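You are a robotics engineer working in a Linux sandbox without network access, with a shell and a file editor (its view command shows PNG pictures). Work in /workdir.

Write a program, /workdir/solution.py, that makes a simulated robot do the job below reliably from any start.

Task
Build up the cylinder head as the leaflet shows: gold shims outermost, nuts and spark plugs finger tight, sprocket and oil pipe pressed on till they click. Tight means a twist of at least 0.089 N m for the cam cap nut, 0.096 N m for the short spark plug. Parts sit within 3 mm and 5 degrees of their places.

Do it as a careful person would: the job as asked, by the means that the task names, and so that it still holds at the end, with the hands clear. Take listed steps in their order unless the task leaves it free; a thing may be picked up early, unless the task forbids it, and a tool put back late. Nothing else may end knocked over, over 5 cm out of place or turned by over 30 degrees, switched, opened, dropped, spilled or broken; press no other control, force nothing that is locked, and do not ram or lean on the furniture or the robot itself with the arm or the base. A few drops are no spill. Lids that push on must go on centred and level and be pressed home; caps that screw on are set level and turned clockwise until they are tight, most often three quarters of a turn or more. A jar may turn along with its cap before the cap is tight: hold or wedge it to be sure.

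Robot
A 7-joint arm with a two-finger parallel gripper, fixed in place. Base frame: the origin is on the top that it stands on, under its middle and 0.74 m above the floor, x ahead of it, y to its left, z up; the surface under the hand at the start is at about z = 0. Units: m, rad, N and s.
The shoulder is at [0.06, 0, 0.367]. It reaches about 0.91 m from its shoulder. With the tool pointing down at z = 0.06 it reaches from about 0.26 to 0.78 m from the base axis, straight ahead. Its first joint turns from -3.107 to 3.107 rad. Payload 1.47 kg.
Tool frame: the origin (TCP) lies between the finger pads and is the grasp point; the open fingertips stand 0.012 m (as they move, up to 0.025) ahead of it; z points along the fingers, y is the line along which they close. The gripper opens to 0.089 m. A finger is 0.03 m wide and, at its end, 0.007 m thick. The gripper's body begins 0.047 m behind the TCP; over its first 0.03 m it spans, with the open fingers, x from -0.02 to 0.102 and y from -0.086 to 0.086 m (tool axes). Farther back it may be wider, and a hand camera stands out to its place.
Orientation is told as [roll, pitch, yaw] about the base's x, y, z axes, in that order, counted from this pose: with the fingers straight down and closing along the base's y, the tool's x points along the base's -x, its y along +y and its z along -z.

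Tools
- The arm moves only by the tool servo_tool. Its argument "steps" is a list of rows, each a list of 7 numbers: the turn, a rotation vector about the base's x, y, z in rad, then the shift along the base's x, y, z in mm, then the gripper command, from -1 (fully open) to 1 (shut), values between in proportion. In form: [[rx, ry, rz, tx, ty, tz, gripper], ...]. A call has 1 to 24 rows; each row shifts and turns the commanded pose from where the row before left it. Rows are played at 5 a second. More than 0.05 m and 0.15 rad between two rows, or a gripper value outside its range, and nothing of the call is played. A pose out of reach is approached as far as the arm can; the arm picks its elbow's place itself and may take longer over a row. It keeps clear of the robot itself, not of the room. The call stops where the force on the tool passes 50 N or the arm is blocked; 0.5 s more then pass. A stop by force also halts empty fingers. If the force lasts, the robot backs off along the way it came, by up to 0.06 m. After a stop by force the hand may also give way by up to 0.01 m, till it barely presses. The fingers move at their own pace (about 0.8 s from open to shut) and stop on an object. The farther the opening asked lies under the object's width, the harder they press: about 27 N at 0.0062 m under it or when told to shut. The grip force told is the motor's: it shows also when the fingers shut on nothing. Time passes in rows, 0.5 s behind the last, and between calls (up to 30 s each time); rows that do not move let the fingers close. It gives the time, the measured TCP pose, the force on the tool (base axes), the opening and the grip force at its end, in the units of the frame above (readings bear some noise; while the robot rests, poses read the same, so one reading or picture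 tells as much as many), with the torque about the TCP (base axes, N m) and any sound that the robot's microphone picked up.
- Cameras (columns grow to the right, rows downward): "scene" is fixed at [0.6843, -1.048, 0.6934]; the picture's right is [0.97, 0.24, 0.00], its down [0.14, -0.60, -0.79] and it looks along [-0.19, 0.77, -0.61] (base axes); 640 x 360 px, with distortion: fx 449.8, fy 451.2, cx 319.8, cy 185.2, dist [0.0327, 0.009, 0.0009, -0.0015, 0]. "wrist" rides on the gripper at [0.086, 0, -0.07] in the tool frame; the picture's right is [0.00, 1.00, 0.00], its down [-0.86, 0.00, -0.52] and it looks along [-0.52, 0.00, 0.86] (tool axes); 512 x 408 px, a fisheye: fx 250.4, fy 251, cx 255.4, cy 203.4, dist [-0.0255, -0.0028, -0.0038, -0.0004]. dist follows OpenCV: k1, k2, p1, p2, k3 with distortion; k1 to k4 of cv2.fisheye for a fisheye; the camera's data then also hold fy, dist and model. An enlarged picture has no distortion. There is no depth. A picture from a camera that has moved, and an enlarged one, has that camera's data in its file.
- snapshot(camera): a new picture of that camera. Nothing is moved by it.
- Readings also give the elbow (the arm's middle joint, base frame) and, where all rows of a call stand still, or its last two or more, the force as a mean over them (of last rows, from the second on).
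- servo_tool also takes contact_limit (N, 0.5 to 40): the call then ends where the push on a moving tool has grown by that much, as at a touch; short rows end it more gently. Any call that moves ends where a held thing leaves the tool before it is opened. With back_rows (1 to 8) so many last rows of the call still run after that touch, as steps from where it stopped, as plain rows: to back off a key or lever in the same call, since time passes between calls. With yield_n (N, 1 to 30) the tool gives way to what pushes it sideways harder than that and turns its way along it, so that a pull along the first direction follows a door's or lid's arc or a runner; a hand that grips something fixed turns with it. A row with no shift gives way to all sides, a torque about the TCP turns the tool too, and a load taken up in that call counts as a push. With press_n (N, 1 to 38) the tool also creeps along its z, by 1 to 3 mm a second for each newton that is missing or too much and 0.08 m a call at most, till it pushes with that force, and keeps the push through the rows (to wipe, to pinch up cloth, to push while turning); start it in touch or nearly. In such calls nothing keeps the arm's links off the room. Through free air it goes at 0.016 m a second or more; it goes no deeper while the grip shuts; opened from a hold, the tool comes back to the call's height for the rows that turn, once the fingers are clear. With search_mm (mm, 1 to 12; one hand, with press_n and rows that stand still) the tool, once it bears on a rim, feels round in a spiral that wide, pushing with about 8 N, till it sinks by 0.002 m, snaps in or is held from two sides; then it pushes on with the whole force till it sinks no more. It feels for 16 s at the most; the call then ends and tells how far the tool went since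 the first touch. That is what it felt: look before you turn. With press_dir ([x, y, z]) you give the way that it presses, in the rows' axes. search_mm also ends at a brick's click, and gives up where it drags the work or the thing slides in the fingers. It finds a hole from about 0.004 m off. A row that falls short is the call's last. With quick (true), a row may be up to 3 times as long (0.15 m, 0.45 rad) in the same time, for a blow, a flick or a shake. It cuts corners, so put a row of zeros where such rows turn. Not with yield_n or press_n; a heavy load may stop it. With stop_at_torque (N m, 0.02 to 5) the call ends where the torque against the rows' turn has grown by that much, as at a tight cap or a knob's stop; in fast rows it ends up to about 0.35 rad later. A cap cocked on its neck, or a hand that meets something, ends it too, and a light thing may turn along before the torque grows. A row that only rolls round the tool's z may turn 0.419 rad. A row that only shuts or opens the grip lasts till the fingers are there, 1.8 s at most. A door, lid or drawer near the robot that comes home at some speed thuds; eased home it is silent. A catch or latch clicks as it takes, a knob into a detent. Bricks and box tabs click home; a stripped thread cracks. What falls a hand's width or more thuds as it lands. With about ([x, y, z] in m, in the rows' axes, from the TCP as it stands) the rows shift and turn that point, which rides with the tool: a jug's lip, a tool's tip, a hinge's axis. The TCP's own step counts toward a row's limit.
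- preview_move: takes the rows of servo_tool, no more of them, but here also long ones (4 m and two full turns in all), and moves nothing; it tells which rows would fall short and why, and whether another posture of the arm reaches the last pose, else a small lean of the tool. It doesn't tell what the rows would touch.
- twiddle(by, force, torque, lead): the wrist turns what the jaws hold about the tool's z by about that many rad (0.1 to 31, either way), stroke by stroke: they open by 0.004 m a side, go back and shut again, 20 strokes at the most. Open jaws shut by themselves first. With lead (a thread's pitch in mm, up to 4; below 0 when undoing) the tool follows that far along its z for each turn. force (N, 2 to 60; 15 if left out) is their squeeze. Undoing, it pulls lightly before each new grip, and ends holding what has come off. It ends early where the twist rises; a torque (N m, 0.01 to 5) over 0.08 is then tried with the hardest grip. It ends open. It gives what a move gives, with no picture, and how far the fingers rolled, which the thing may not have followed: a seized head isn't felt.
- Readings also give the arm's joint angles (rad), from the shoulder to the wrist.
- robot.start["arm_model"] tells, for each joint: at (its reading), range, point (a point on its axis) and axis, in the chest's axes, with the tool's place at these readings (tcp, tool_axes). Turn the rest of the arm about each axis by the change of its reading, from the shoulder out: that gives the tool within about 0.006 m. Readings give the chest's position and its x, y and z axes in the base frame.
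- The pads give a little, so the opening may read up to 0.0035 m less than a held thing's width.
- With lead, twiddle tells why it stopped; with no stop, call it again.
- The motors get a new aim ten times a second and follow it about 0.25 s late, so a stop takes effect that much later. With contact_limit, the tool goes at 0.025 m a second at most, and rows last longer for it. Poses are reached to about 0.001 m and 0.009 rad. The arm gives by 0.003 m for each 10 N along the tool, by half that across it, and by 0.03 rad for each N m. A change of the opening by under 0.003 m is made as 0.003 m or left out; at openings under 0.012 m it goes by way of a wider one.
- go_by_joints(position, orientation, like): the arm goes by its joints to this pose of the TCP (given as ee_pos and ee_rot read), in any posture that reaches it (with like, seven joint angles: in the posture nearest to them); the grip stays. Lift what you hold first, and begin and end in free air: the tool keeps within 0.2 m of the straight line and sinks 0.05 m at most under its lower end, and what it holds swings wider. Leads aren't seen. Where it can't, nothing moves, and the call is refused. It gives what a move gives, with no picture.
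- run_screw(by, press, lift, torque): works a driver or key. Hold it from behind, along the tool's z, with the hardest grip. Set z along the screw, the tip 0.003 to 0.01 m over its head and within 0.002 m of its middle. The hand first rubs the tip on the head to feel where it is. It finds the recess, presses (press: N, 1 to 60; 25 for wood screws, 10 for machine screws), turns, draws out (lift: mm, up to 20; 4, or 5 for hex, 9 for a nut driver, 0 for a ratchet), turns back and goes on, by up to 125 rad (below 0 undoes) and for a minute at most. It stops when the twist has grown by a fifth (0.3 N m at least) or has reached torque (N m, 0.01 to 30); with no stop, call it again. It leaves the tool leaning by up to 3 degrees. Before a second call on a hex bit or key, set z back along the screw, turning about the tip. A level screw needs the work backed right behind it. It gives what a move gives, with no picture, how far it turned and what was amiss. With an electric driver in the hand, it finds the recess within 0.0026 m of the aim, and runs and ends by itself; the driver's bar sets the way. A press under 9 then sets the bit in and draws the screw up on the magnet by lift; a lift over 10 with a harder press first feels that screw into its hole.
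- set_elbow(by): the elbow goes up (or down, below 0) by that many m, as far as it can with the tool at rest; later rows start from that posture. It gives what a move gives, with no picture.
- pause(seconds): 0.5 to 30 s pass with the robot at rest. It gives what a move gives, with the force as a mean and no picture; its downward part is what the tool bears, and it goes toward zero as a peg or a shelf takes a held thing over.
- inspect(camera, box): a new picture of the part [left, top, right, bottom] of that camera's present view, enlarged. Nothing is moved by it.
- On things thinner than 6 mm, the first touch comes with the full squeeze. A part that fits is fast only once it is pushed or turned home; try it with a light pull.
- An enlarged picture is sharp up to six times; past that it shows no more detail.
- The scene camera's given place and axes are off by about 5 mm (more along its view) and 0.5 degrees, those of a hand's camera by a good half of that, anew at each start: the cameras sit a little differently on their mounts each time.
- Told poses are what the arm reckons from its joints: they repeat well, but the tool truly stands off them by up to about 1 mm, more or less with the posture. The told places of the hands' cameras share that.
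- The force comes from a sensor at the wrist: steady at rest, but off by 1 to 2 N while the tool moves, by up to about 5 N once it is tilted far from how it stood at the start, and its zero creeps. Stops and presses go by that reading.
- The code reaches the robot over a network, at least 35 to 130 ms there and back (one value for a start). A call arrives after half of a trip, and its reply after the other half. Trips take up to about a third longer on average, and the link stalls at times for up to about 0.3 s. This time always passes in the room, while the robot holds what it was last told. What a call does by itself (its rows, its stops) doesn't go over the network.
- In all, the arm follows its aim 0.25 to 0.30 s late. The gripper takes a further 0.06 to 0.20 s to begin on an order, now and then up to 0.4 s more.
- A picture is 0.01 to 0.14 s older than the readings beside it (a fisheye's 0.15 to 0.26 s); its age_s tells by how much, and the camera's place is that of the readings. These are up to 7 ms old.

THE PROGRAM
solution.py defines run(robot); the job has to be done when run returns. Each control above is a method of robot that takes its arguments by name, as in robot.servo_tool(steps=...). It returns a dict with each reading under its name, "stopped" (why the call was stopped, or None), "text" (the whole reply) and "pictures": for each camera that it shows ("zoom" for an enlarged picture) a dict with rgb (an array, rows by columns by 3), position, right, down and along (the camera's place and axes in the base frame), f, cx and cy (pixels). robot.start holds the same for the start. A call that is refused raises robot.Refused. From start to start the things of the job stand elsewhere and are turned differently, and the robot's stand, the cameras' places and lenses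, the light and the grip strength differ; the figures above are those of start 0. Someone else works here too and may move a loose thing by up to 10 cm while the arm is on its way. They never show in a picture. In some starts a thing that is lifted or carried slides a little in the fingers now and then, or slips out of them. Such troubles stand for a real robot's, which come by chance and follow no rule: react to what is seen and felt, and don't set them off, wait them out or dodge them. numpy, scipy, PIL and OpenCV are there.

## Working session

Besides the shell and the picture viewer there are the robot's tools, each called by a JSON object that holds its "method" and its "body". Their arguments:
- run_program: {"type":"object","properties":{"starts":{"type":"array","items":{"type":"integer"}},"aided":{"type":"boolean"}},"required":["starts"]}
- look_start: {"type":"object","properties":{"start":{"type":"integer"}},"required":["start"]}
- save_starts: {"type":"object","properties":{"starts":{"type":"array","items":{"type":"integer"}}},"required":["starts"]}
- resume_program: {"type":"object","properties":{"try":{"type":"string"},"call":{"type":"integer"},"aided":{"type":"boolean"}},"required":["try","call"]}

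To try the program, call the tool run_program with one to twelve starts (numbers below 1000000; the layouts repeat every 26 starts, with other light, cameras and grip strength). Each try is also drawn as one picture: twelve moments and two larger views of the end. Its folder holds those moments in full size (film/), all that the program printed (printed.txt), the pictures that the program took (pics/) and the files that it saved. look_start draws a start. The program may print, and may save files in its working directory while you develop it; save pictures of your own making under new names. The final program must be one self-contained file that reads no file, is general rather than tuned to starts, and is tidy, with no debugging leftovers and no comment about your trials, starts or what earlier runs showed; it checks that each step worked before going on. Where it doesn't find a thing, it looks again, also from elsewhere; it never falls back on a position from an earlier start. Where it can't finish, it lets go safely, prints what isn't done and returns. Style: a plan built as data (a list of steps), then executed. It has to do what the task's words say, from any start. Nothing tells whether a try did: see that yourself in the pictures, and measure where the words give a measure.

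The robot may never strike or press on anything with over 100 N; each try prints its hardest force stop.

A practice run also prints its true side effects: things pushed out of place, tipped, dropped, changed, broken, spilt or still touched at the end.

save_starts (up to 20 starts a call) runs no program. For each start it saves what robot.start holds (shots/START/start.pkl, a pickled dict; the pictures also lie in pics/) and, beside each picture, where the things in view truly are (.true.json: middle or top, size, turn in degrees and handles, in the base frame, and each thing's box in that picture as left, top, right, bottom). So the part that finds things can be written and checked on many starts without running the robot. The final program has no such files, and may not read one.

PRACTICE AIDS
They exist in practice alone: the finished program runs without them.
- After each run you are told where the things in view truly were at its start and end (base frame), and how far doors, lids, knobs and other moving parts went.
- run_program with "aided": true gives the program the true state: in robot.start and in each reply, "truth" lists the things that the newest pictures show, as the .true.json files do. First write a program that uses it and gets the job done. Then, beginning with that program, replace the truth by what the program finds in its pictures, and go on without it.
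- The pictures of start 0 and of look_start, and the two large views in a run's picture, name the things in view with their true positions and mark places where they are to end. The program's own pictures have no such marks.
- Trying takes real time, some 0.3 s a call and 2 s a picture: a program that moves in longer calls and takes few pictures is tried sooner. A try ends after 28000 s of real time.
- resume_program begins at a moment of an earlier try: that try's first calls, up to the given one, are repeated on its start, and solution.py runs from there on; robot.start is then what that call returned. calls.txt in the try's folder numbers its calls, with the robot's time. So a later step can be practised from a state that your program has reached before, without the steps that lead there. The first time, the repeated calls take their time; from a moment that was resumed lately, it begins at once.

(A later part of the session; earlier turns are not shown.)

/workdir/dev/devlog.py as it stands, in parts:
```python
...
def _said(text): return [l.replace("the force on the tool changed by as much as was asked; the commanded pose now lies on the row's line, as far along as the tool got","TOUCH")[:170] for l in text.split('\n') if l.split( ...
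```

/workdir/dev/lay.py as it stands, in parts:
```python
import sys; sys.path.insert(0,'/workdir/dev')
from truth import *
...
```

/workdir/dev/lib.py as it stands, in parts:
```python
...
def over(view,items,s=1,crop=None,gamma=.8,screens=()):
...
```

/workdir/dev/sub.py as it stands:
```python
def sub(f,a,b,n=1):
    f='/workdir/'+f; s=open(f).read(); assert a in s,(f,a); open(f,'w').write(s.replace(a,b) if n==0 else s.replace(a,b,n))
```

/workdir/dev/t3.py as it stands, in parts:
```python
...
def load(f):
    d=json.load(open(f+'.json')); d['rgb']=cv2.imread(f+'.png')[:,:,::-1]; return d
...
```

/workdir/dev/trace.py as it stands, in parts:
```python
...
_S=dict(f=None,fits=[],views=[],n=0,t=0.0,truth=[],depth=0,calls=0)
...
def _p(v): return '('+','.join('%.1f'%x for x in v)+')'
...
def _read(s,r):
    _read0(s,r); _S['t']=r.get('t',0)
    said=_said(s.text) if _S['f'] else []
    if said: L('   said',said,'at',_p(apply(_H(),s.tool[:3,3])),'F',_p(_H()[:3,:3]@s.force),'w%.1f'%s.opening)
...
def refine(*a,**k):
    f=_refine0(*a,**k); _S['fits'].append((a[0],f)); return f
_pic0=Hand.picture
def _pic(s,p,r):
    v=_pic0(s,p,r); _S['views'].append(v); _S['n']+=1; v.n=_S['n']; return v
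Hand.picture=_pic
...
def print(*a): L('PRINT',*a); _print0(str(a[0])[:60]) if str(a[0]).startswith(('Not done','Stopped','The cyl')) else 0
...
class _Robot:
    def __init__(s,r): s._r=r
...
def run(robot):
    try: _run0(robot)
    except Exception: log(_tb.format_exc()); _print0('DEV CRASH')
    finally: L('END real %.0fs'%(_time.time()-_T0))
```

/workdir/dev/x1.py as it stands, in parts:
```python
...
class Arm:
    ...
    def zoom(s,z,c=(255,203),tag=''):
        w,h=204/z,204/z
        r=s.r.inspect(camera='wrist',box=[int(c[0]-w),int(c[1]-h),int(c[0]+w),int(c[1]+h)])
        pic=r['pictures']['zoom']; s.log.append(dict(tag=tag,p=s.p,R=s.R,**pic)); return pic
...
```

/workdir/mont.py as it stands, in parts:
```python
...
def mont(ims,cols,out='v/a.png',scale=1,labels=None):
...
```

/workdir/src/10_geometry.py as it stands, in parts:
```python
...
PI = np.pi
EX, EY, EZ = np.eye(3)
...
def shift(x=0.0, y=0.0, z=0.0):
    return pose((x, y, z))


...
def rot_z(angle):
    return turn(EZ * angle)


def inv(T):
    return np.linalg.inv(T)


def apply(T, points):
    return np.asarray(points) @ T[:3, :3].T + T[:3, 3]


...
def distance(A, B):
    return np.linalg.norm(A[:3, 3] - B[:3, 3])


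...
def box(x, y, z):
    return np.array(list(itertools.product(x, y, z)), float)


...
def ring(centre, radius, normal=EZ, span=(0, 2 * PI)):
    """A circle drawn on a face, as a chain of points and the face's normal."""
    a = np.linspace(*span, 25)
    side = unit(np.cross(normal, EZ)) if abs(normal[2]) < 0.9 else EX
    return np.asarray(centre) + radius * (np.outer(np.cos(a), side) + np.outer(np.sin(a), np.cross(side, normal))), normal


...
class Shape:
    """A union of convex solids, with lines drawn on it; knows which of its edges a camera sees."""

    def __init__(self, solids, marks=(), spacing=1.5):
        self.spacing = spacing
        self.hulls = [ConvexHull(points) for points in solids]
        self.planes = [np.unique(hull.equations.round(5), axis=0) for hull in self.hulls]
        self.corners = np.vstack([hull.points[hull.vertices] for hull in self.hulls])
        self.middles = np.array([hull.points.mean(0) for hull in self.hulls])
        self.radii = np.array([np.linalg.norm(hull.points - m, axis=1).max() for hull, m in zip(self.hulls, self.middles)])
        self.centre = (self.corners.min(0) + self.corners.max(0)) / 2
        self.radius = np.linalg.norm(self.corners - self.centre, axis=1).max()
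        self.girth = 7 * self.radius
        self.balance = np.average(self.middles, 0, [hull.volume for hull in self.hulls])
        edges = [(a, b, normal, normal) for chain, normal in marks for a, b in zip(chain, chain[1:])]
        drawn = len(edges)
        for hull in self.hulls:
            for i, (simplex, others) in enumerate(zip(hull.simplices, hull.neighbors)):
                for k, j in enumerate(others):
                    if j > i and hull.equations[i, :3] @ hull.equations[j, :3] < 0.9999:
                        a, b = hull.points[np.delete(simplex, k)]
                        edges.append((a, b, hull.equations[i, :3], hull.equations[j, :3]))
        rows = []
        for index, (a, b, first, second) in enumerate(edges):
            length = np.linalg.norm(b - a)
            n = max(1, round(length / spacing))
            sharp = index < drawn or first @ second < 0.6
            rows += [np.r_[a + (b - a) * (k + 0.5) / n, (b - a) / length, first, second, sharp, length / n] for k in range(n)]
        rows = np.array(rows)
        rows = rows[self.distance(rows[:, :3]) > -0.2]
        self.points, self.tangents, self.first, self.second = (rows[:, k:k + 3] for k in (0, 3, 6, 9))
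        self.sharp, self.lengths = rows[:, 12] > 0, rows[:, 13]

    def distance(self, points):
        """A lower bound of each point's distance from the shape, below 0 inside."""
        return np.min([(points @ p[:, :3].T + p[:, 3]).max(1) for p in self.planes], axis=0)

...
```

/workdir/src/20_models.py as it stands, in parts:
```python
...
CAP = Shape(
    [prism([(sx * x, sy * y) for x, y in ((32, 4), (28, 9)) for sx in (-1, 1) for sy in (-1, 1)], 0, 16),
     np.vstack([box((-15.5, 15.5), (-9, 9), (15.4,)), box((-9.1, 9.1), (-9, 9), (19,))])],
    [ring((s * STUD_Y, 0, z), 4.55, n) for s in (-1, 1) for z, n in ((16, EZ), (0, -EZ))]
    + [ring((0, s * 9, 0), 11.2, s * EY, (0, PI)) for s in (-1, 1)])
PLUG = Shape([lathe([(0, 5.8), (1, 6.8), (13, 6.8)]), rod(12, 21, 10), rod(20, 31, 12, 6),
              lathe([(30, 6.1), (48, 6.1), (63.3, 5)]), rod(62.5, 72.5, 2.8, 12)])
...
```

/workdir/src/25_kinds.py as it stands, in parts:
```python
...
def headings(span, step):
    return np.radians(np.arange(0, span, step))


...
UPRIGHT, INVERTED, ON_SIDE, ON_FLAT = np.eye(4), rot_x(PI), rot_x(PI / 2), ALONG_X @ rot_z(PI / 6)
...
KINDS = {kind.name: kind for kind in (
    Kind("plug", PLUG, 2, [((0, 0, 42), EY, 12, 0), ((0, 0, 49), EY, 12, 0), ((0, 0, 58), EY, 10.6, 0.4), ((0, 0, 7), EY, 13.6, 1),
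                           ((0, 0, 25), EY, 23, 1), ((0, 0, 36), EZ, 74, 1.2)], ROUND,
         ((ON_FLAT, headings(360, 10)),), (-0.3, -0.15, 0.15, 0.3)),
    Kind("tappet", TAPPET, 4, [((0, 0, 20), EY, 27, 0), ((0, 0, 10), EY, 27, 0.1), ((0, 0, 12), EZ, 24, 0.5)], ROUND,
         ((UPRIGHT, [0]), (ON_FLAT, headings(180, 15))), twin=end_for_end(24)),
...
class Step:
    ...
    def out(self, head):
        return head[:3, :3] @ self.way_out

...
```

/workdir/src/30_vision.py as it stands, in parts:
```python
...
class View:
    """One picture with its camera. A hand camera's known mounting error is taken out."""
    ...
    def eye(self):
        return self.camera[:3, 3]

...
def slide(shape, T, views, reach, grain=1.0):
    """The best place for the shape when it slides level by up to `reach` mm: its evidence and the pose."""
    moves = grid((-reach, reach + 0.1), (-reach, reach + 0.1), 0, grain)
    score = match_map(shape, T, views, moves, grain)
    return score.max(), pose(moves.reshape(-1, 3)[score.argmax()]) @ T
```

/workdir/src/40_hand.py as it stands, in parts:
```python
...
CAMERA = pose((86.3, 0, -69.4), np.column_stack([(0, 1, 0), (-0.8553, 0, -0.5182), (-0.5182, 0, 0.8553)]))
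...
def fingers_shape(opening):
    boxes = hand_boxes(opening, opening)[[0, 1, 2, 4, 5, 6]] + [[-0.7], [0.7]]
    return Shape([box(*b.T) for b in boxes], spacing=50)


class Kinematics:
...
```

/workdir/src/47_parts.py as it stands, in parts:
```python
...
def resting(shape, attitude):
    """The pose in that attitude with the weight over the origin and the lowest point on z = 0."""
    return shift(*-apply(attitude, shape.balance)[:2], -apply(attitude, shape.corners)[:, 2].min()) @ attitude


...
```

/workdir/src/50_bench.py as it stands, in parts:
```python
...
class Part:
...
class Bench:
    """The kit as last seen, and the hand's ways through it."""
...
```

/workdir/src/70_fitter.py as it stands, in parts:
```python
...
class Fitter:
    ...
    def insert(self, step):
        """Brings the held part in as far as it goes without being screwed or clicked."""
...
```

```bash
cd /workdir; cut -c1-215 runs/020_start0/log.txt | head -75
```

```text
  16.3 head (458.4,-270.5,0.0) 89.9 0.81/0.81/0.84/0.78
  37.9 stock cap(-204,12,24 z1.0) cap(-307,136,24 z1.0) tapp(-308,-143,12 z1.0) tapp(74,-142,11 z1.0) tapp(-161,57,26 z1.0) nut(-260,8,21 z1.0) plug(200,139,24 z0.1) plug(342,-9,21 z-0.0) nut(-128,-66,21 z1.0) nut(-
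  73.6 examine tappet True (-308.9,-142.3,12.0)z1.00 moved (-1.0,-0.9,-0.0) ev 100 100 78 59 47 113 69 62 71 m 0.68/0.68/0.56/0.50/0.38  TRUE-est(1.6,0.4,0.0) t0
  73.6 PLAN tappet at (-78, 0) (-308.9,-142.3,12.0)z1.00 DOWN c2.3 w27 30/0 o35 > 20/0 o37 at (-256.3,94.3,55.8) 4s
  80.6   track True 0.96 len237 moved (-0.3,0.5,0.0)  TRUE-est(1.9,-0.1,-0.0) t0
  85.1   grip w26.8 0.81 dhand(-0.2,0.8,-0.2) (0.0,-0.1,0.0)  TRUE-est(3.0,-0.2,-0.1) t0
  94.1   set down 0.84/0.84/0.78/0.71/0.83/0.73
 100.8 examine tappet True (-94.9,94.9,26.9)z1.00 moved (-1.6,-0.8,-0.1) ev 103 94 34 41 34 121 77 m 0.73/0.68/0.38/0.51/0.55  TRUE-est(1.4,0.4,0.1) t0
 100.8 PLAN tappet at (-78, 0) (-94.9,94.9,26.9)z1.00 seat c0.1 w27 0/0 o37 > 0/0 o37 at (-78.0,0.0,105.0) 1s
 103.4   track True 0.90 len244 moved (-0.2,0.3,0.1)  TRUE-est(1.6,0.1,0.1) t0
 107.9   grip w26.4 0.90 dhand(-0.4,0.7,-0.0) (0.1,-0.1,-0.0)  TRUE-est(1.4,-0.6,0.0) t0
 113.0   seat 0.81/0.82 slid (-0.0,-0.0,0.0) dhand(0.0,-0.0,0.0) (0.0,-0.0,-0.0) head 0.57 (0.1,-0.0,0.1) off (-0.1,0.2,27.8)  TRUE-est(0.6,-0.9,0.1) t0
 114.3   seat 0.77/0.78 slid (-0.7,-0.0,0.6) dhand(0.0,0.0,0.0) (0.0,-0.0,0.0) head 0.59 (-0.1,0.1,0.2) off (-0.4,-0.0,17.6)  TRUE-est(1.1,-0.8,0.2) t1
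 117.2    said ['stopped in row 5: TOUCH'] at (-78.4,-0.3,113.8) F (0.2,0.3,-0.6) w26.4
 119.7   push True gap 0.1 aside 0.4 F (-1.8,0.6,-0.5)
 121.8   gauge views 1 best 0.89 head 0.56 gap 0.2 aside 0.1  TRUE-est(0.6,0.3,-0.2) t0
 126.8 examine tappet True (-162.1,58.9,27.0)z1.00 moved (-1.6,-0.9,-0.0) ev 111 114 41 32 37 116 73 m 0.76/0.77/0.44/0.42/0.54  TRUE-est(1.6,0.4,0.0) t0
 126.8 PLAN tappet at (-22, 0) (-162.1,58.9,27.0)z1.00 seat c0.1 w27 0/0 o37 > 0/0 o37 at (-22.0,-0.0,105.0) 0s
 129.8   track True 0.85 len241 moved (0.7,0.5,0.0)  TRUE-est(0.9,-0.2,0.0) t0
 134.3   grip w26.8 0.86 dhand(-0.1,0.7,-0.0) (0.2,-0.0,0.0)  TRUE-est(1.0,-0.8,-0.0) t0
 138.5   seat 0.82/0.83 slid (-0.1,-0.0,0.1) dhand(0.0,-0.0,0.0) (0.0,0.0,-0.0) head 0.57 (0.2,-0.2,0.4) off (0.6,-0.4,27.3)  TRUE-est(-0.1,-0.4,0.3) t1
 139.9   seat 0.76/0.77 slid (0.0,-0.0,0.0) dhand(0.0,-0.0,0.0) (0.0,0.0,-0.0) head 0.38 (-0.4,-0.7,0.4) off (-0.4,0.7,17.3)  TRUE-est(0.4,0.1,0.3) t1
 143.0    said ['stopped in row 5: TOUCH'] at (-21.1,-0.5,114.0) F (0.3,1.1,-0.2) w26.8
 144.7    said ['stopped in row 4: TOUCH'] at (-21.1,-0.7,104.0) F (0.1,3.7,1.7) w26.8
 145.7   push True gap 0.1 aside 1.2 F (-0.5,1.0,-0.7)
 148.0   gauge views 1 best 0.86 head 0.60 gap -0.1 aside 0.2  TRUE-est(0.6,0.5,0.1) t0
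 153.3 examine tappet True (73.4,-141.0,11.9)z1.00 moved (-1.1,-1.2,-0.1) ev 114 108 44 43 15 48 47 119 71 m 0.77/0.74/0.38/0.36/0.25  TRUE-est(1.2,0.5,0.1) t0
 153.3 PLAN tappet at (22, 0) (73.4,-141.0,11.9)z1.00 seat c0.2 w27 0/0 o37 > 0/0 o37 at (16.2,-1.6,105.0) 2s
 157.2   track True 0.92 len244 moved (-0.4,0.4,0.0)  TRUE-est(1.6,0.1,0.1) t0
 161.8   grip w26.4 0.81 dhand(-0.5,0.7,-0.0) (-0.1,-0.1,-0.0)  TRUE-est(1.5,-0.4,0.1) t0
 167.2   seat 0.81/0.81 slid (-0.0,-0.0,-0.0) dhand(0.0,-0.0,0.0) (-0.0,-0.0,-0.0) head 0.76 (-0.3,0.1,0.2) off (-0.3,-1.6,27.7)  TRUE-est(0.3,-0.3,0.0) t1
 168.5   seat 0.74/0.74 slid (0.0,0.0,0.0) dhand(0.0,0.0,0.0) (-0.0,-0.0,0.0) head 0.73 (-0.3,0.0,0.3) off (-0.1,0.9,16.9)  TRUE-est(1.0,-0.8,0.8) t1
 169.9   seat 0.77/0.76 slid (0.1,0.0,-0.1) dhand(0.0,0.0,0.0) (-0.0,-0.0,-0.0) head 0.73 (-0.6,-0.3,0.2) off (0.3,-0.3,16.9)  TRUE-est(1.0,-0.2,0.9) t1
 172.9    said ['stopped in row 6: TOUCH'] at (15.4,-2.0,113.4) F (1.4,0.3,-0.2) w26.4
 175.4   push True gap -0.4 aside 1.1 F (0.8,0.5,0.2)
 177.7   gauge views 1 best 0.83 head 0.65 gap 0.1 aside 0.1  TRUE-est(0.6,0.4,-0.1) t0
 184.4 examine tappet True (-255.1,94.1,27.0)z1.00 moved (0.8,0.3,0.0) ev 95 95 11 27 10 117 65 m 0.75/0.73/0.31/0.52/0.45  TRUE-est(1.5,0.1,-0.0) t0
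 184.4 PLAN tappet at (78, 0) (-255.1,94.1,27.0)z1.00 seat c0.1 w27 0/0 o37 > 0/0 o37 at (78.0,-0.0,105.0) 1s
 187.5   track True 0.87 len241 moved (0.5,0.6,0.0)  TRUE-est(1.1,-0.5,-0.1) t0
 192.1   grip w26.8 0.85 dhand(-0.6,0.7,-0.0) (0.2,-0.1,-0.0)  TRUE-est(0.9,-1.3,-0.1) t0
 197.1   seat 0.81/0.82 slid (-0.2,-0.0,0.1) dhand(0.0,-0.1,0.0) (0.0,-0.0,-0.0) head 0.71 (0.1,0.7,0.1) off (-0.3,-1.7,28.1)  TRUE-est(-0.1,-0.5,0.8) t0
 198.3   seat 0.67/0.77 slid (-0.3,-0.0,1.8) dhand(0.0,0.0,0.0) (0.0,0.0,-0.0) head 0.70 (0.0,0.1,0.2) off (-0.4,0.7,16.8)  TRUE-est(0.1,-0.6,0.9) t1
 202.7   push True gap -0.5 aside 0.7 F (0.3,0.7,0.0)
 204.8   gauge views 1 best 0.86 head 0.69 gap 0.1 aside 0.2  TRUE-est(0.6,0.7,-0.1) t0
 204.8 PLAN gold shim at (-78, 0) (-305.0,-26.4,25.0)z1.00 seat c0.7 w22 0/0 o32 > 0/0 o30 at (-78.0,0.0,114.1) 3s
 213.3   track True 0.86 len75 moved (-0.5,-0.1,0.0)  TRUE-est(1.1,-0.4,-0.0) t0
 217.7   grip w22.4 0.95 dhand(-0.8,0.7,-0.0) (0.0,-0.1,-0.0)  TRUE-est(0.3,-0.6,-0.1) t1
 223.4   seat 0.89/0.92 slid (0.8,-0.0,-0.8) dhand(-0.0,-0.0,-0.0) (0.0,0.0,-0.0) head 0.49 (-0.8,-0.6,0.7) off (-0.5,-0.9,15.2)  TRUE-est(0.8,-0.3,0.1) t1
 224.8   seat 0.80/0.96 slid (0.8,-0.0,-0.9) dhand(0.8,-0.1,-0.9) (-0.0,-1.7,0.0) head 0.53 (-0.3,-0.1,0.5) off (-1.4,-0.0,5.7)  TRUE-est(1.3,-0.5,-0.2) t1
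 226.1   seat 0.94/0.94 slid (0.6,0.0,-0.6) dhand(0.0,0.0,0.0) (0.0,-0.0,0.0) head 0.55 (-0.2,-0.1,0.3) off (0.5,0.4,4.4)  TRUE-est(1.3,-0.0,-0.8) t3
 228.7    said ['stopped in row 4: TOUCH'] at (-77.7,-0.9,113.6) F (0.1,0.0,0.4) w22.4
 228.7   push True gap 2.5 aside 0.4 F (0.1,0.0,0.4)
 230.7   gauge views 1 best 0.79 head 0.61 gap 1.3 aside 0.0  TRUE-est(1.5,-0.7,-1.3) t0
 230.7 PLAN blue shim at (-22, 0) (-258.0,-26.4,25.0)z1.00 seat c0.4 w22 0/0 o32 > 0/0 o30 at (-22.0,-0.0,114.1) 2s
 237.3   track True 0.97 len75 moved (-0.0,-1.5,0.0)  TRUE-est(0.6,1.1,-0.0) t0
 241.8   grip w22.4 0.91 dhand(-1.6,0.6,-0.1) (-0.0,-0.1,-0.0)  TRUE-est(1.5,-1.7,-0.1) t1
 247.6   seat 0.80/0.89 slid (0.7,0.0,-0.9) dhand(-0.0,-0.0,-0.0) (-0.0,-0.0,-0.0) head 0.58 (-0.1,-0.3,0.3) off (0.4,0.5,14.5)  TRUE-est(0.4,-0.2,1.3) t1
 249.8   seat 0.72/0.79 slid (0.0,0.0,-0.1) dhand(0.0,0.0,-0.0) (-0.0,-0.0,-0.0) head 0.60 (-0.2,-0.1,0.3) off (0.2,0.2,5.3)  TRUE-est(0.7,-0.1,0.4) t1
 252.7    said ['stopped in row 5: TOUCH'] at (-22.8,-1.2,113.5) F (0.1,0.0,0.1) w22.4
 252.7   push True gap 1.2 aside 1.0 F (0.1,0.0,0.1)
 255.0   gauge views 1 best 0.83 head 0.60 gap 0.8 aside 0.1  TRUE-est(0.5,-0.5,-0.8) t0
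 255.0 PLAN blue shim at (22, 0) (-164.0,-26.4,25.0)z1.00 seat c0.3 w22 0/0 o32 > 0/0 o30 at (22.0,0.0,114.1) 2s
 263.6   track True 0.94 len75 moved (-0.7,-0.3,0.0)  TRUE-est(1.3,-0.0,-0.0) t0
 268.1   grip w22.4 0.96 dhand(-0.6,0.7,-0.0) (0.0,-0.1,-0.0)  TRUE-est(1.4,-1.3,-0.1) t0
 273.1   seat 0.90/0.91 slid (-0.5,-0.1,0.5) dhand(-0.0,-0.0,-0.0) (0.0,-0.0,-0.0) head 0.72 (0.1,0.1,0.4) off (-1.0,0.5,15.0)  TRUE-est(0.6,-0.4,0.7) t0
 274.4   seat 0.81/0.94 slid (0.7,-0.0,-0.9) dhand(0.7,-0.0,-0.9) (-0.0,-1.5,-0.0) head 0.73 (0.4,-0.2,0.4) off (-0.8,-0.4,5.4)  TRUE-est(1.0,-0.2,-0.8) t1
 275.8   seat 0.95/0.96 slid (-0.4,-0.0,0.5) dhand(0.0,-0.0,0.0) (-0.0,-0.0,-0.0) head 0.72 (-0.1,-0.5,0.5) off (-0.1,0.0,4.7)  TRUE-est(1.9,-0.4,-0.3) t2
 278.5    said ['stopped in row 4: TOUCH'] at (22.6,-1.1,113.4) F (-0.2,-0.0,0.5) w22.4
 278.5   push True gap 1.9 aside 0.3 F (-0.2,-0.0,0.5)
 281.1   gauge views 1 best 0.79 head 0.74 gap 1.8 aside 0.1  TRUE-est(1.5,-0.4,-1.8) t0
 281.1 PLAN gold shim at (78, 0) (-211.0,-26.4,25.0)z1.00 seat c0.3 w22 0/0 o32 > 0/0 o30 at (78.0,-0.0,114.1) 2s
 289.2   track True 0.97 len75 moved (-1.0,-0.3,0.0)  TRUE-est(1.5,-0.0,-0.0) t0
 293.7   grip w22.4 0.95 dhand(-0.8,0.6,-0.0) (0.0,-0.1,-0.0)  TRUE-est(1.4,-0.9,-0.1) t0
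 301.2   seat 0.92/0.94 slid (-0.5,-0.0,0.5) dhand(-0.0,-0.0,-0.0) (0.0,-0.0,0.0) head 0.68 (-0.5,0.1,0.1) off (-0.6,-0.4,15.6)  TRUE-est(0.7,-0.5,1.3) t1
 302.5   seat 0.78/0.85 slid (0.2,-0.1,-0.2) dhand(0.0,-0.0,-0.0) (0.0,-0.0,-0.0) head 0.71 (-0.1,0.2,0.2) off (0.0,0.8,4.2)  TRUE-est(0.7,0.2,0.6) t1
```

```bash
cd /workdir; cut -c1-190 runs/020_start0/log.txt | sed -n '79,104p'; echo ....; grep -v "seat 0\|grip w\|track True\|gauge\|push True\|TOUCH" runs/020_start13/log.txt | cut -c1-200 | head -60
```

```text
 307.2 PLAN camshaft at (0, 0) (19.0,131.6,75.1)z0.00 seat c0.1 w17 0/0 o27 > 0/0 o27 at (-0.0,0.0,121.7) 0s
 312.8   track True 0.59 len1131 moved (-0.3,-0.9,-0.1)  TRUE-est(0.7,0.8,0.0) t90
 317.2   grip w17.5 0.60 dhand(-0.3,0.3,0.1) (-0.0,0.0,-0.0)  TRUE-est(0.4,0.3,0.1) t90
 320.7   seat 0.55/0.55 slid (0.1,0.1,0.4) dhand(0.1,0.0,0.0) (0.0,-0.0,0.0) head 0.66 (-0.8,-0.2,0.1) off (-0.0,-0.3,24.3)  TRUE-est(0.4,-0.2,-0.5) t90
 322.2   seat 0.56/0.57 slid (0.1,0.1,0.1) dhand(0.0,0.0,0.0) (0.0,-0.0,-0.0) head 0.66 (-0.3,-0.5,0.1) off (-0.3,0.2,13.8)  TRUE-est(0.2,-0.3,-0.1) t90
 326.6   push True gap -0.0 aside 1.0 F (-0.7,0.1,-3.4)
 328.8   gauge views 1 best 0.52 head 0.64 gap 0.5 aside 0.3  TRUE-est(0.3,0.2,-0.6) t90
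 335.0 examine cap True (-307.2,137.6,24.6)z-1.00 moved (-0.9,-0.2,0.2) ev 106 110 125 68 85 m 0.54/0.56/0.60/0.32/0.38  TRUE-est(1.6,0.6,0.4) t0
 335.0 PLAN cap at (-50, 0) (-307.2,137.6,24.6)z-1.00 DOWN c9.3 w64 -9/0 o74 > 59/0 o74 at (-245.0,133.6,39.9) 3s
 343.1   track False 0.44 len410 moved (2.0,-0.2,-0.2)  TRUE-est(1.6,0.6,0.4) t0
 353.0 examine cap True (-307.0,138.1,24.1)z-1.00 moved (-0.5,0.2,-0.5) ev 154 98 142 75 94 m 0.70/0.48/0.65/0.34/0.41  TRUE-est(1.4,0.1,0.9) t0
 353.0 PRINT cap at (-50, 0): it is not as it was
 360.1 examine cap True (-205.1,13.4,24.5)z-1.00 moved (-1.0,-0.6,-0.1) ev 159 135 167 89 137 m 0.62/0.55/0.67/0.39/0.53  TRUE-est(1.6,0.8,0.5) t0
 360.1 PLAN cap at (-50, 0) (-205.1,13.4,24.5)z-1.00 DOWN c9.5 w64 60/0 o72 > -10/0 o74 at (428.8,71.2,25.6) 3s
 368.2   track True 0.67 len398 moved (-0.8,1.3,-0.1)  TRUE-est(2.4,-0.5,0.6) t0
 373.2   grip w64.0 0.65 dhand(0.1,0.6,0.4) (-0.1,-0.0,0.1)  TRUE-est(2.9,0.1,0.6) t0
 385.6   set down 0.54/0.65/0.56/0.21/0.56/0.64
 385.6 PLAN cap at (-50, 0) (-307.0,138.1,24.1)z-1.00 DOWN c9.3 w64 -9/0 o74 > 59/0 o74 at (-245.0,133.6,39.9) 2s
 392.5    said ['out of reach, approached as far as the arm can: row 19 (row 19: joint 1 at its end (1 is at the shoulder); short by 0.042 m and 0.017 rad)'] at (-217.1,126.0,123.9) F (-0.1,
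 392.5 PRINT cap at (-50, 0): stopped on the way
 400.0 examine cap True (420.7,79.0,8.9)z0.00 moved (1.5,2.4,-0.1) ev 53 95 65 29 23 m 0.36/0.44/0.40/0.28/0.31  TRUE-est(0.8,1.7,0.1) t90
 400.0 PLAN cap at (-50, 0) (420.7,79.0,8.9)z0.00 DOWN c2.7 w64 -9/0 o74 > 60/0 o74 at (420.0,-89.3,25.8) 1s
 403.4   track False 0.22 len418 moved (-0.2,-0.3,0.0)  TRUE-est(40.8,-41.2,0.1) t90
 413.8    said ["out of reach, approached as far as the arm can: row 7 (row 7: the arm would meet the robot's body; short by 0.009 m and 0.087 rad)"] at (413.3,121.7,225.5) F (-0.1,-0.0,0.0)
 413.8 examine cap None (420.7,79.0,8.9)z0.00 moved (0.0,0.0,0.0) ev -215 -197 -201 -204 -180 m 0.04/0.06/0.05/0.01/0.03  TRUE-est(42.8,-43.2,0.1) t90
 413.8 PRINT cap at (-50, 0): stopped on the way
....
  15.6 head (408.0,-319.8,0.0) 90.0 0.84/0.84/0.88/0.83
  37.9 stock cap(-192,156,24 z1.0) cap(-221,-143,9 z0.0) nut(-304,32,21 z1.0) nut(-355,19,6 z1.0) nut(-158,-123,21 z1.0) tapp(-35,-144,12 z1.0) tapp(-96,84,26 z1.0) nut(-190,9,21 z1.0) plug(136,49,25 
  73.8 examine tappet True (-96.1,84.1,27.1)z1.00 moved (-0.0,0.0,0.1) ev 125 127 14 66 16 129 82 m 0.92/0.92/0.37/0.79/0.65  TRUE-est(-0.2,-0.1,-0.1) t0
  73.8 PLAN tappet at (-78, 0) (-96.1,84.1,27.1)z1.00 seat c0.3 w27 0/0 o37 > 0/0 o37 at (-78.0,0.0,105.0) 4s
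 110.4 examine tappet True (-35.1,-144.7,12.0)z1.00 moved (0.0,-0.1,0.0) ev 144 146 42 102 40 134 88 m 0.94/0.95/0.37/0.88/0.58  TRUE-est(0.0,-0.3,-0.0) t0
 110.4 PLAN tappet at (-22, 0) (-35.1,-144.7,12.0)z1.00 seat c0.3 w27 0/0 o35 > 0/0 o37 at (-22.0,0.0,105.0) 3s
 152.4 examine tappet True (-287.9,-150.3,13.5)z-0.00 moved (-2.0,1.7,-0.0) ev 51 50 20 31 41 30 31 -20 -43 -27 -8 m 0.41/0.40/0.24/0.33/0.39  TRUE-est(-1.3,0.1,-0.5) t90
 152.4 PLAN tappet at (22, 0) (-287.9,-150.3,13.5)z-0.00 DOWN c8.8 w24 35/0 o34 > 4/0 o34 at (-150.2,98.9,49.4) 6s
 171.7 PRINT tappet at (22, 0): the fingers did not get it
 178.5 examine tappet True (70.4,-154.0,13.7)z0.00 moved (0.2,0.4,0.2) ev 122 118 29 97 62 93 75 m 0.78/0.76/0.31/0.78/0.74  TRUE-est(-0.5,0.1,-0.7) t90
 178.5 PLAN tappet at (22, 0) (70.4,-154.0,13.7)z0.00 DOWN c2.4 w27 -19/0 o37 > 50/0 o37 at (-290.5,142.6,49.5) 6s
 206.5   set down 0.97/0.97/0.96/0.92/0.97/0.97
 213.2 examine tappet True (-297.6,140.3,26.9)z1.00 moved (-1.4,3.2,-0.1) ev 136 139 36 93 45 120 86 m 0.89/0.88/0.42/0.77/0.63  TRUE-est(0.3,-0.5,0.1) t0
 213.2 PLAN tappet at (22, 0) (-297.6,140.3,26.9)z1.00 seat c0.1 w27 0/0 o37 > 0/0 o37 at (22.0,0.0,105.0) 0s
 244.3 examine tappet True (-288.1,-150.3,13.5)z-0.00 moved (0.9,-0.1,-0.0) ev 49 46 16 42 43 29 30 -3 1 -9 -23 m 0.39/0.37/0.24/0.40/0.40  TRUE-est(-0.0,-0.9,-0.5) t90
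 244.3 PLAN tappet at (78, 0) (-288.1,-150.3,13.5)z-0.00 DOWN c9.5 w24 35/0 o34 > 4/0 o34 at (-155.6,95.8,47.0) 9s
 266.8 PRINT tappet at (78, 0): the fingers did not get it
 279.5 examine tappet True (-286.8,-151.6,13.5)z0.01 moved (0.9,0.7,0.1) ev 53 46 30 45 53 26 27 -39 -12 m 0.40/0.35/0.29/0.43/0.46  TRUE-est(-1.3,0.5,-0.5) t90
 279.5 PLAN tappet at (78, 0) (-286.8,-151.6,13.5)z0.01 DOWN c4.5 w27 49/15 o32 > -30/0 o37 at (-138.0,215.0,34.5) 3s
 302.7   set down 0.28/0.36/0.35/0.45/0.41/0.38
 308.3 examine tappet True (-119.4,210.0,13.5)z0.00 moved (5.2,1.2,1.5) ev 6 65 15 68 75 71 107 m 0.27/0.57/0.28/0.64/0.97  TRUE-est(0.0,-0.0,-0.5) t89
 308.3 PLAN tappet at (78, 0) (-119.4,210.0,13.5)z0.00 DOWN c2.6 w27 -9/0 o37 > 60/0 o37 at (-288.7,137.0,46.9) 6s
 333.2   set down 0.88/0.91/0.79/0.70/0.91/0.90
 339.4 examine tappet True (-298.7,139.2,26.9)z1.00 moved (0.4,2.2,-0.1) ev 79 81 16 59 13 116 85 m 0.70/0.69/0.39/0.76/0.59  TRUE-est(-0.6,-0.4,0.1) t0
 339.4 PLAN tappet at (78, 0) (-298.7,139.2,26.9)z1.00 seat c0.1 w27 0/0 o37 > 0/0 o37 at (78.0,0.0,105.0) 0s
 361.0 PLAN gold shim at (-78, 0) (-305.0,-26.4,25.0)z1.00 seat c0.9 w22 10/0 o32 > 10/0 o30 at (-83.8,-3.4,115.7) 2s
 385.5 PLAN blue shim at (-22, 0) (-258.0,-26.4,25.0)z1.00 seat c0.5 w22 0/0 o32 > 0/0 o30 at (-22.0,0.0,114.1) 2s
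 408.2 PLAN blue shim at (22, 0) (-164.0,-26.4,25.0)z1.00 seat c0.3 w22 0/0 o32 > 0/0 o30 at (22.0,0.0,114.1) 1s
 421.6 PRINT blue shim at (22, 0): the fingers met something
 433.9 stock cap(-192,156,24 z1.0) cap(-221,-143,9 z0.0) nut(-304,32,21 z1.0) nut(-355,19,6 z1.0) nut(-158,-123,21 z1.0) nut(-190,9,21 z1.0) plug(136,49,25 z0.0) plug(182,-6,24 z-0.0) shims ['g', 'b',
 433.9 examine blue shim False (-164.2,-26.8,25.0)z1.00 moved (0.0,0.0,0.0) ev 36 -2 25 1 m 0.96/0.42/0.87/0.49  TRUE-est(0.0,-0.3,-0.0) t0
 455.5 stock cap(-192,156,24 z1.0) cap(-221,-143,9 z0.0) nut(-304,32,21 z1.0) nut(-355,19,6 z1.0) nut(-158,-123,21 z1.0) nut(-190,9,21 z1.0) plug(136,49,25 z0.0) plug(182,-6,24 z-0.0) shims ['g', 'b',
 480.6 stock cap(-192,156,24 z1.0) cap(-221,-143,9 z0.0) nut(-304,32,21 z1.0) nut(-355,19,6 z1.0) nut(-158,-123,21 z1.0) nut(-190,9,21 z1.0) plug(136,49,25 z0.0) plug(182,-6,24 z-0.0) blue(-155,-50,17
 495.8 stock cap(-192,156,24 z1.0) cap(-221,-143,9 z0.0) nut(-304,32,21 z1.0) nut(-355,19,6 z1.0) nut(-158,-123,21 z1.0) nut(-190,9,21 z1.0) plug(136,49,25 z0.0) plug(182,-6,24 z-0.0) shims ['g', 'b',
 495.8 examine blue shim False (-155.2,-50.2,17.0)z1.00 moved (0.0,0.0,0.0) ev -13 -14 36 2 m 0.27/0.25/0.97/0.51  TRUE-est(-9.0,23.1,8.0) t0
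 515.3    said ['the forearm leant on something, up to 5 N'] at (-151.9,-24.4,282.2) F (-0.5,-0.6,0.5) w32.1
 515.3 stock cap(-192,156,24 z1.0) cap(-221,-143,9 z0.0) nut(-304,32,21 z1.0) nut(-355,19,6 z1.0) nut(-158,-123,21 z1.0) nut(-190,9,21 z1.0) plug(136,49,25 z0.0) plug(182,-6,24 z-0.0) shims ['g', 'b',
 515.3 PRINT Stopped: no blue shim was found.
 518.5    said ['the forearm leant on something, up to 6 N'] at (-151.6,-24.4,281.9) F (-0.6,-0.5,0.5) w32.1
 518.5 PRINT Not done: blue shim at (22, 0); gold shim at (78, 0); camshaft at (0, 0); cap at (-50, 0); cap at (50, 0); nut at (-50, -23); nut at (-50, 23); nut at (50, -23); nut at (50, 23); spacer a
 518.5 END real 713s
```

```bash
cd /workdir; ls runs/020_start0/ov | tail -16 | tr '\n' ' '; cat mont.py; ls runs/020_start0/pics | tail -3; cat runs/020_start0/pics/$(ls runs/020_start0/pics | grep json | tail -1) | head -c 900; echo; tail -3 runs/020_start0/calls.txt | cut -c1-300
```

```text
077_gauge.jpg 078_examine.jpg 079_examine.jpg 080_track.jpg 081_examine.jpg 082_examine.jpg 083_examine.jpg 084_examine.jpg 085_track.jpg 086_grip.jpg 087_down.jpg 088_examine.jpg 089_examine.jpg 090_track.jpg 091_examine.jpg 092_examine.jpg import sys,cv2,glob,numpy as np
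def mont(ims,cols,out='v/a.png',scale=1,labels=None):
    h=max(i.shape[0] for i in ims); w=max(i.shape[1] for i in ims)
    rows=(len(ims)+cols-1)//cols
    M=np.zeros((rows*h,cols*w,3),np.uint8)
    for k,i in enumerate(ims):
        i=i.copy()
        if i.ndim==2: i=cv2.cvtColor(i,cv2.COLOR_GRAY2BGR)
        cv2.putText(i,str(k if labels is None else labels[k]),(3,16),0,0.55,(0,255,255),2)
        M[k//cols*h:k//cols*h+i.shape[0],k%cols*w:k%cols*w+i.shape[1]]=i
    if scale!=1: M=cv2.resize(M,None,fx=scale,fy=scale,interpolation=cv2.INTER_AREA)
    cv2.imwrite(out,M)
if __name__=='__main__':
    fs=sorted(glob.glob(sys.argv[1]))
    if len(sys.argv)>4: fs=eval('fs['+sys.argv[4]+']')
    mont([cv2.imread(f) for f in fs],int(sys.argv[2]),scale=float(sys.argv[3]),labels=[f.split('/')[-1][:-4] for f in fs])
315_zoom.png
317_zoom.json
317_zoom.png
{"position": [0.3937, 0.191, 0.2232], "right": [0.9449, -0.3273, 0.0019], "down": [-0.2886, -0.8301, 0.4772], "along": [-0.1547, -0.4514, -0.8788], "f": 812.2, "cx": 271.7, "cy": 542.1, "age_s": 0.216}
290 435.3 s servo_tool
291 438.3 s servo_tool
292 439.4 s servo_tool
```

```bash
cd /workdir; python3 - <<'E'
import sys; sys.path.insert(0,'dev')
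from lib import *
fs=sorted(glob.glob('runs/020_start0/pics/*zoom.png')); print(len(fs))
ims=[cv2.imread(fs[k-1]) for k in (78,79,80,83)]+[cv2.imread(glob.glob('runs/020_start0/ov/%03d*'%k)[0]) for k in (78,79,80,83)]
mont([i[90:420,30:480] for i in ims],4)
E
```

```text
92
```

View /workdir/v/a.png

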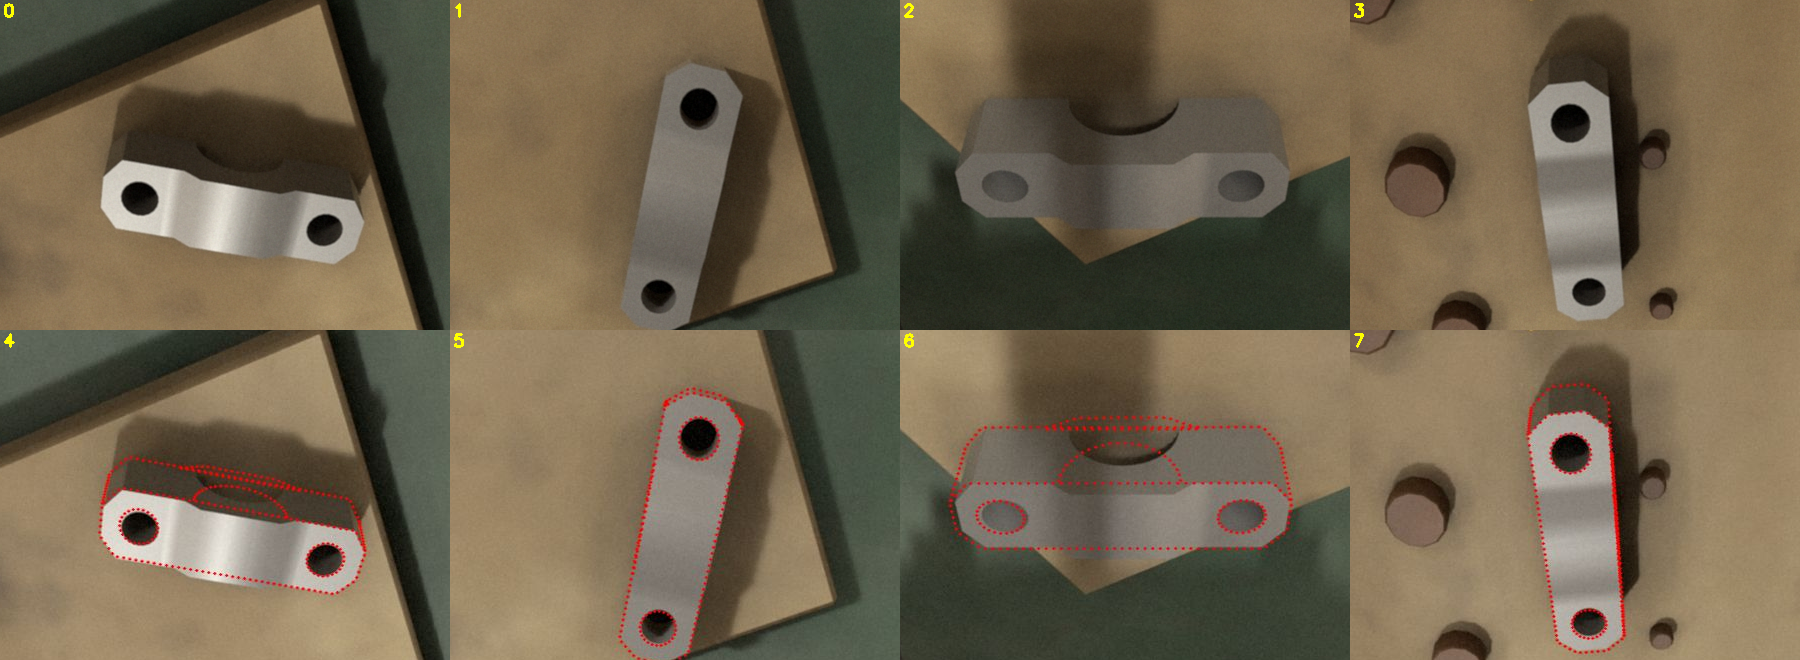

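```bash
cd /workdir; cat > /tmp/ed4.py <<'E'
import sys; sys.path.insert(0,'/workdir/dev')
from sub import sub
G='src/10_geometry.py'
sub(G,'''    def __init__(self, solids, marks=(), spacing=1.5):''','''    def __init__(self, solids, marks=(), spacing=1.5, cut=None):''')
sub(G,'''    """A union of convex solids, with lines drawn on it; knows which of its edges a camera sees."""''','''    """A union of convex solids, with lines drawn on it and none inside the `cut`; knows which of its edges a camera sees."""''')
sub(G,'''        rows = rows[self.distance(rows[:, :3]) > -0.2]
''','''        point, first, second = rows[:, :3], rows[:, 6:9], rows[:, 9:12]
        keep = np.all([self.distance(point + 0.6 * a - 0.3 * b) > 0 for a, b in ((first, second), (second, first))], axis=0)
        rows = rows[keep & (cut is None or cut.distance(point) > 0)]
''')
sub('src/20_models.py','''    + [ring((0, s * 9, 0), 11.2, s * EY, (0, PI)) for s in (-1, 1)])''','''    + [ring((0, s * 9, 0), 11.2, s * EY, (0, PI)) for s in (-1, 1)]
    + [(box((s * 11.2,), (-9, 9), (0,)), -EZ) for s in (-1, 1)], cut=Shape([box((-11, 11), (-10, 10), (-1, 1))]))''')
sub('dev/trace.py','''    v=_pic0(s,p,r); _S['views'].append(v); _S['n']+=1; v.n=_S['n']; return v''','''    v=_pic0(s,p,r); _S['views'].append(v); _S['n']+=1; v.n=_S['n']; b=_S['f'].bench
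    with open('state.pkl','ab') as f: _pickle.dump(dict(n=v.n,told=v.told,focal=v.focal,middle=v.middle,mounting=s.mounting,opening=s.opening,head=b.head,leaflet=b.leaflet,joints=s.joints,tool=s.tool,truth=_S['truth'],
        parts=[(q.kind.name,q.pose,q.fitted,q.looks) for q in b.parts],held=b.parts.index(b.held) if b.held else None,in_hand=b.in_hand),f)
    return v''')
sub('dev/trace.py','''    said=_said(s.text) if _S['f'] else []''','''    with open('joints.txt','a') as f: f.write('%.1f %s %s %s\\n'%(_S['t'],_p(s.tool[:3,3]),' '.join('%.2f'%q for q in s.joints),r.get('elbow')))
    said=_said(s.text) if _S['f'] else []''')
E
python3 /tmp/ed4.py
cat >> dev/lib.py <<'E'
import json
def rawview(run,n,mounting=np.eye(4)):
    f=sorted(glob.glob(f'/workdir/runs/{run}/pics/*zoom.png'))[n-1]; p=json.load(open(f[:-3]+'json')); p['rgb']=cv2.imread(f)[:,:,::-1]
    v=View(p,mounting); v.tool=v.told@inv(CAMERA); return v
class FakeHand: pass
_states={}
def replay(run,n):
    """view n of a traced run and the bench as it was then"""
    if run not in _states:
        _states[run]=[]
        with open(f'/workdir/runs/{run}/state.pkl','rb') as f:
            while f.peek(1): _states[run].append(pickle.load(f))
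    d=_states[run][n-1]; v=rawview(run,n,d['mounting']); v.told=d['told']; v.camera=v.told@d['mounting']; v.tool=v.told@inv(CAMERA); v.focal,v.middle=d['focal'],d['middle']
    v.fingers=[(fingers_shape(round(d['opening'])),v.tool)]; v.truth=d['truth']
    h=FakeHand(); h.arm=Kinematics(pickle.load(open('/workdir/shots/%d/start.pkl'%(int(run.split('start')[1])%26),'rb'))); h.opening=d['opening']; h.aim=h.tool=d['tool']; h.joints=d['joints']
    b=Bench(h); b.head,b.leaflet=d['head'],d['leaflet']; b.parts=[Part(KINDS[k],T,f,l) for k,T,f,l in d['parts']]
    b.held=None if d['held'] is None else b.parts[d['held']]; b.in_hand=d['in_hand']
    return v,b
E
cat > dev/t50.py <<'E'
from lib import *
H=shift(458.4,-270.5)@rot_z(np.radians(89.9)); ims=[]
for ns,uv in (((78,79,80),(-306,138)),((83,84,85),(-204,14))):
  for n in ns:
    v=rawview('020_start0',n); out=[]
    for att in (UPRIGHT,INVERTED):
        T=max((slide(CAP,H@shift(*uv,15)@resting(CAP,rot_z(a)@att),[v],8) for a in headings(180,5)),key=lambda g:g[0])[1]
        f=refine(CAP,T,[v],slack=(9,9,.3,.003,.003,.3)); out.append('%.2f %.0f'%(f.match,f.evidence))
        if att is UPRIGHT: ims.append(over(v,[(CAP,f.pose)],crop=(apply(f.pose,CAP.centre),38,600),gamma=.6))
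    print(n,out)
mont(ims,3,'/workdir/v/a.png')
E
cd dev; python3 t50.py; cat /tmp/t40.txt | cut -c1-170 | awk '/^[0-9]/{p=($1!=0&&$1!=1&&$1!=3&&$1!=8&&$1!=9&&$1!=10&&$1!=11)} p'
```

```text
78 ['0.53 30', '0.58 42']
79 ['0.65 47', '0.77 62']
80 ['0.49 19', '0.57 39']
83 ['0.65 58', '0.84 103']
84 ['0.58 39', '0.58 41']
85 ['0.67 59', '0.76 80']
4 36s plug(164,93) z0 8s down c1.2 w12 2/0>0/0 z0 | c1.5 w12 -30/0>59/0
    plug(260,-115) z-0 1s NONE
5 plug at (50, -64) missing
5 29s cap(-88,197) z-0 2s down c6.5 w64 0/0>61/0 z1 | c0.1 w64 0/0>0/0
    nut(-350,69) z1 2s down c1.6 w13 0/0>0/0 z1 | c0.1 w13 0/0>0/0
    nut(130,27) z1 2s down c2.4 w13 40/0>30/0 z1 | c0.1 w13 0/0>0/0
    plug(183,61) z0 7s down c1.3 w12 11/0>9/0 z-0 | c2.5 w10 -30/0>59/0
6 nut at (50, 23) missing
6 54s tappet(-366,-140) z-0 7s down c2.5 w27 -20/0>50/0 z1 | c0.1 w27 0/0>0/0
    cap(-386,133) z-1 5s down c14.3 w18 -9/0>0/0 z-1 | down c9.1 w64 -10/0>59/0 z0 | down c2.8 w64 -9/0>60/0 z1 | c0.2 w64 0/0>0/0
    cap(16,214) z-1 4s down c9.1 w64 -10/0>59/0 z0 | down c2.8 w64 -9/0>60/0 z1 | c0.1 w64 0/0>0/0
    nut(-260,86) z1 2s down c1.2 w13 0/0>0/0 z1 | c0.1 w13 0/0>0/0
    nut(41,-137) z0 2s down c3.8 w15 0/0>61/0 z1 | c0.1 w13 0/0>0/0
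    nut(-286,182) z0 7s NONE
    plug(286,-107) z0 9s down c3.3 w13 4/0>0/0 z0 | c1.5 w12 -30/0>59/0
    plug(-27,-144) z-0 8s down c2.6 w12 0/-14>0/0 z0 | c1.5 w12 -30/0>59/0
7 78s nut(132,183) z1 2s down c1.6 w13 0/0>0/0 z1 | c0.1 w13 0/0>0/0
    nut(-361,57) z1 1s down c1.6 w13 19/0>9/0 z1 | c0.1 w13 0/0>0/0
    nut(-351,92) z-0 36s NONE
13 nut at (50, 23) missing
13 40s tappet(-290,-151) z-0 4s down c4.5 w27 60/15>-19/0 z1 | c0.1 w27 0/0>0/0
    tappet(70,-153) z0 6s down c2.4 w27 -19/0>50/0 z1 | c0.1 w27 0/0>0/0
    cap(-221,-143) z-0 2s down c8.4 w64 19/0>20/0 z0 | down c2.7 w64 -9/0>60/0 z1 | c0.1 w64 0/0>0/0
    nut(-356,20) z1 1s down c2.0 w13 20/0>9/0 z1 | c0.1 w13 0/0>0/0
    plug(136,49) z0 8s down c3.3 w13 1/14>0/0 z0 | c1.5 w12 -30/0>59/0
    plug(182,-7) z-0 6s down c2.5 w12 41/0>29/0 z0 | c2.9 w10 -30/15>59/0
18 69s tappet(-304,-119) z1 12s down c1.7 w27 30/0>20/0 z1 | c0.1 w27 0/0>0/0
    nut(-375,3) z1 2s down c2.1 w13 30/0>20/0 z1 | c0.1 w13 0/0>0/0
    nut(-317,79) z1 3s down c1.4 w13 9/0>10/0 z1 | c0.1 w13 0/0>0/0
    nut(-96,-142) z1 3s down c1.3 w13 0/0>0/0 z1 | c0.1 w13 0/0>0/0
    plug(169,-109) z0 16s down c2.3 w23 -2/0>0/0 z-0 | c1.7 w12 -30/0>59/0
    plug(167,95) z0 11s down c1.4 w12 8/0>9/0 z-0 | c1.8 w12 -30/0>59/0
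12 35s plug(286,120) z0 13s down c4.2 w74 -3/8>0/0 z0 | c1.6 w12 -30/0>59/0
    plug(276,-115) z0 8s down c6.4 w74 -25/0>4/0 z0 | c1.7 w12 60/0>-29/0
15 43s tappet(-84,-159) z0 7s down c2.7 w27 -19/0>50/0 z1 | c0.1 w27 0/0>0/0
    tappet(-277,-162) z-0 9s down c2.4 w27 -20/0>60/0 z1 | c0.2 w27 0/0>0/0
    nut(-356,95) z1 2s down c1.5 w13 9/0>10/0 z1 | c0.1 w13 0/0>0/0
    plug(108,-130) z0 9s down c1.7 w12 8/0>19/0 z-0 | c2.0 w12 -30/0>59/0
    plug(224,130) z-0 8s down c2.6 w13 -1/0>0/0 z0 | c1.5 w12 -30/0>59/0
24 41s tappet(-141,195) z-0 7s down c3.0 w27 -10/0>60/0 z1 | c0.1 w27 0/0>0/0
    tappet(-150,-155) z-0 6s down c3.3 w27 0/0>61/0 z1 | c0.1 w27 0/0>0/0
    plug(107,83) z-0 8s down c2.2 w12 28/0>20/0 z0 | c1.5 w12 -30/0>59/0
20 47s tappet(-48,-159) z-0 7s down c3.4 w27 0/0>61/0 z1 | c0.1 w27 0/0>0/0
    cap(-306,-149) z-0 2s down c2.7 w64 -10/0>60/0 z1 | c0.1 w64 0/0>0/0
    nut(-121,-6) z1 2s down c2.2 w13 -10/0>-9/0 z1 | c0.1 w13 0/0>0/0
    nut(-357,42) z1 1s down c1.4 w13 0/0>0/0 z1 | c0.1 w13 0/0>0/0
    plug(137,56) z0 8s down c2.9 w74 -24/1>4/0 z0 | c1.5 w12 -30/0>59/0
    plug(102,-129) z0 7s down c1.3 w12 0/1>0/0 z0 | c1.5 w12 -30/0>59/0
34 54s tappet(-3,-158) z0 8s down c2.8 w27 -19/0>50/0 z1 | c0.1 w27 0/0>0/0
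    tappet(-258,-163) z-0 6s down c2.5 w27 50/0>-30/0 z1 | c0.1 w27 0/0>0/0
    tappet(-118,-162) z-0 7s down c2.5 w27 50/0>-30/0 z1 | c0.1 w27 0/0>0/0
    nut(-364,3) z1 1s down c1.5 w13 19/0>19/0 z1 | c0.1 w13 0/0>0/0
    plug(208,-119) z-0 12s down c2.4 w74 0/-1>0/0 z0 | c2.6 w23 -30/0>59/0
    plug(177,-15) z-0 8s down c1.8 w12 28/0>20/0 z0 | c2.0 w12 -30/0>59/0
```

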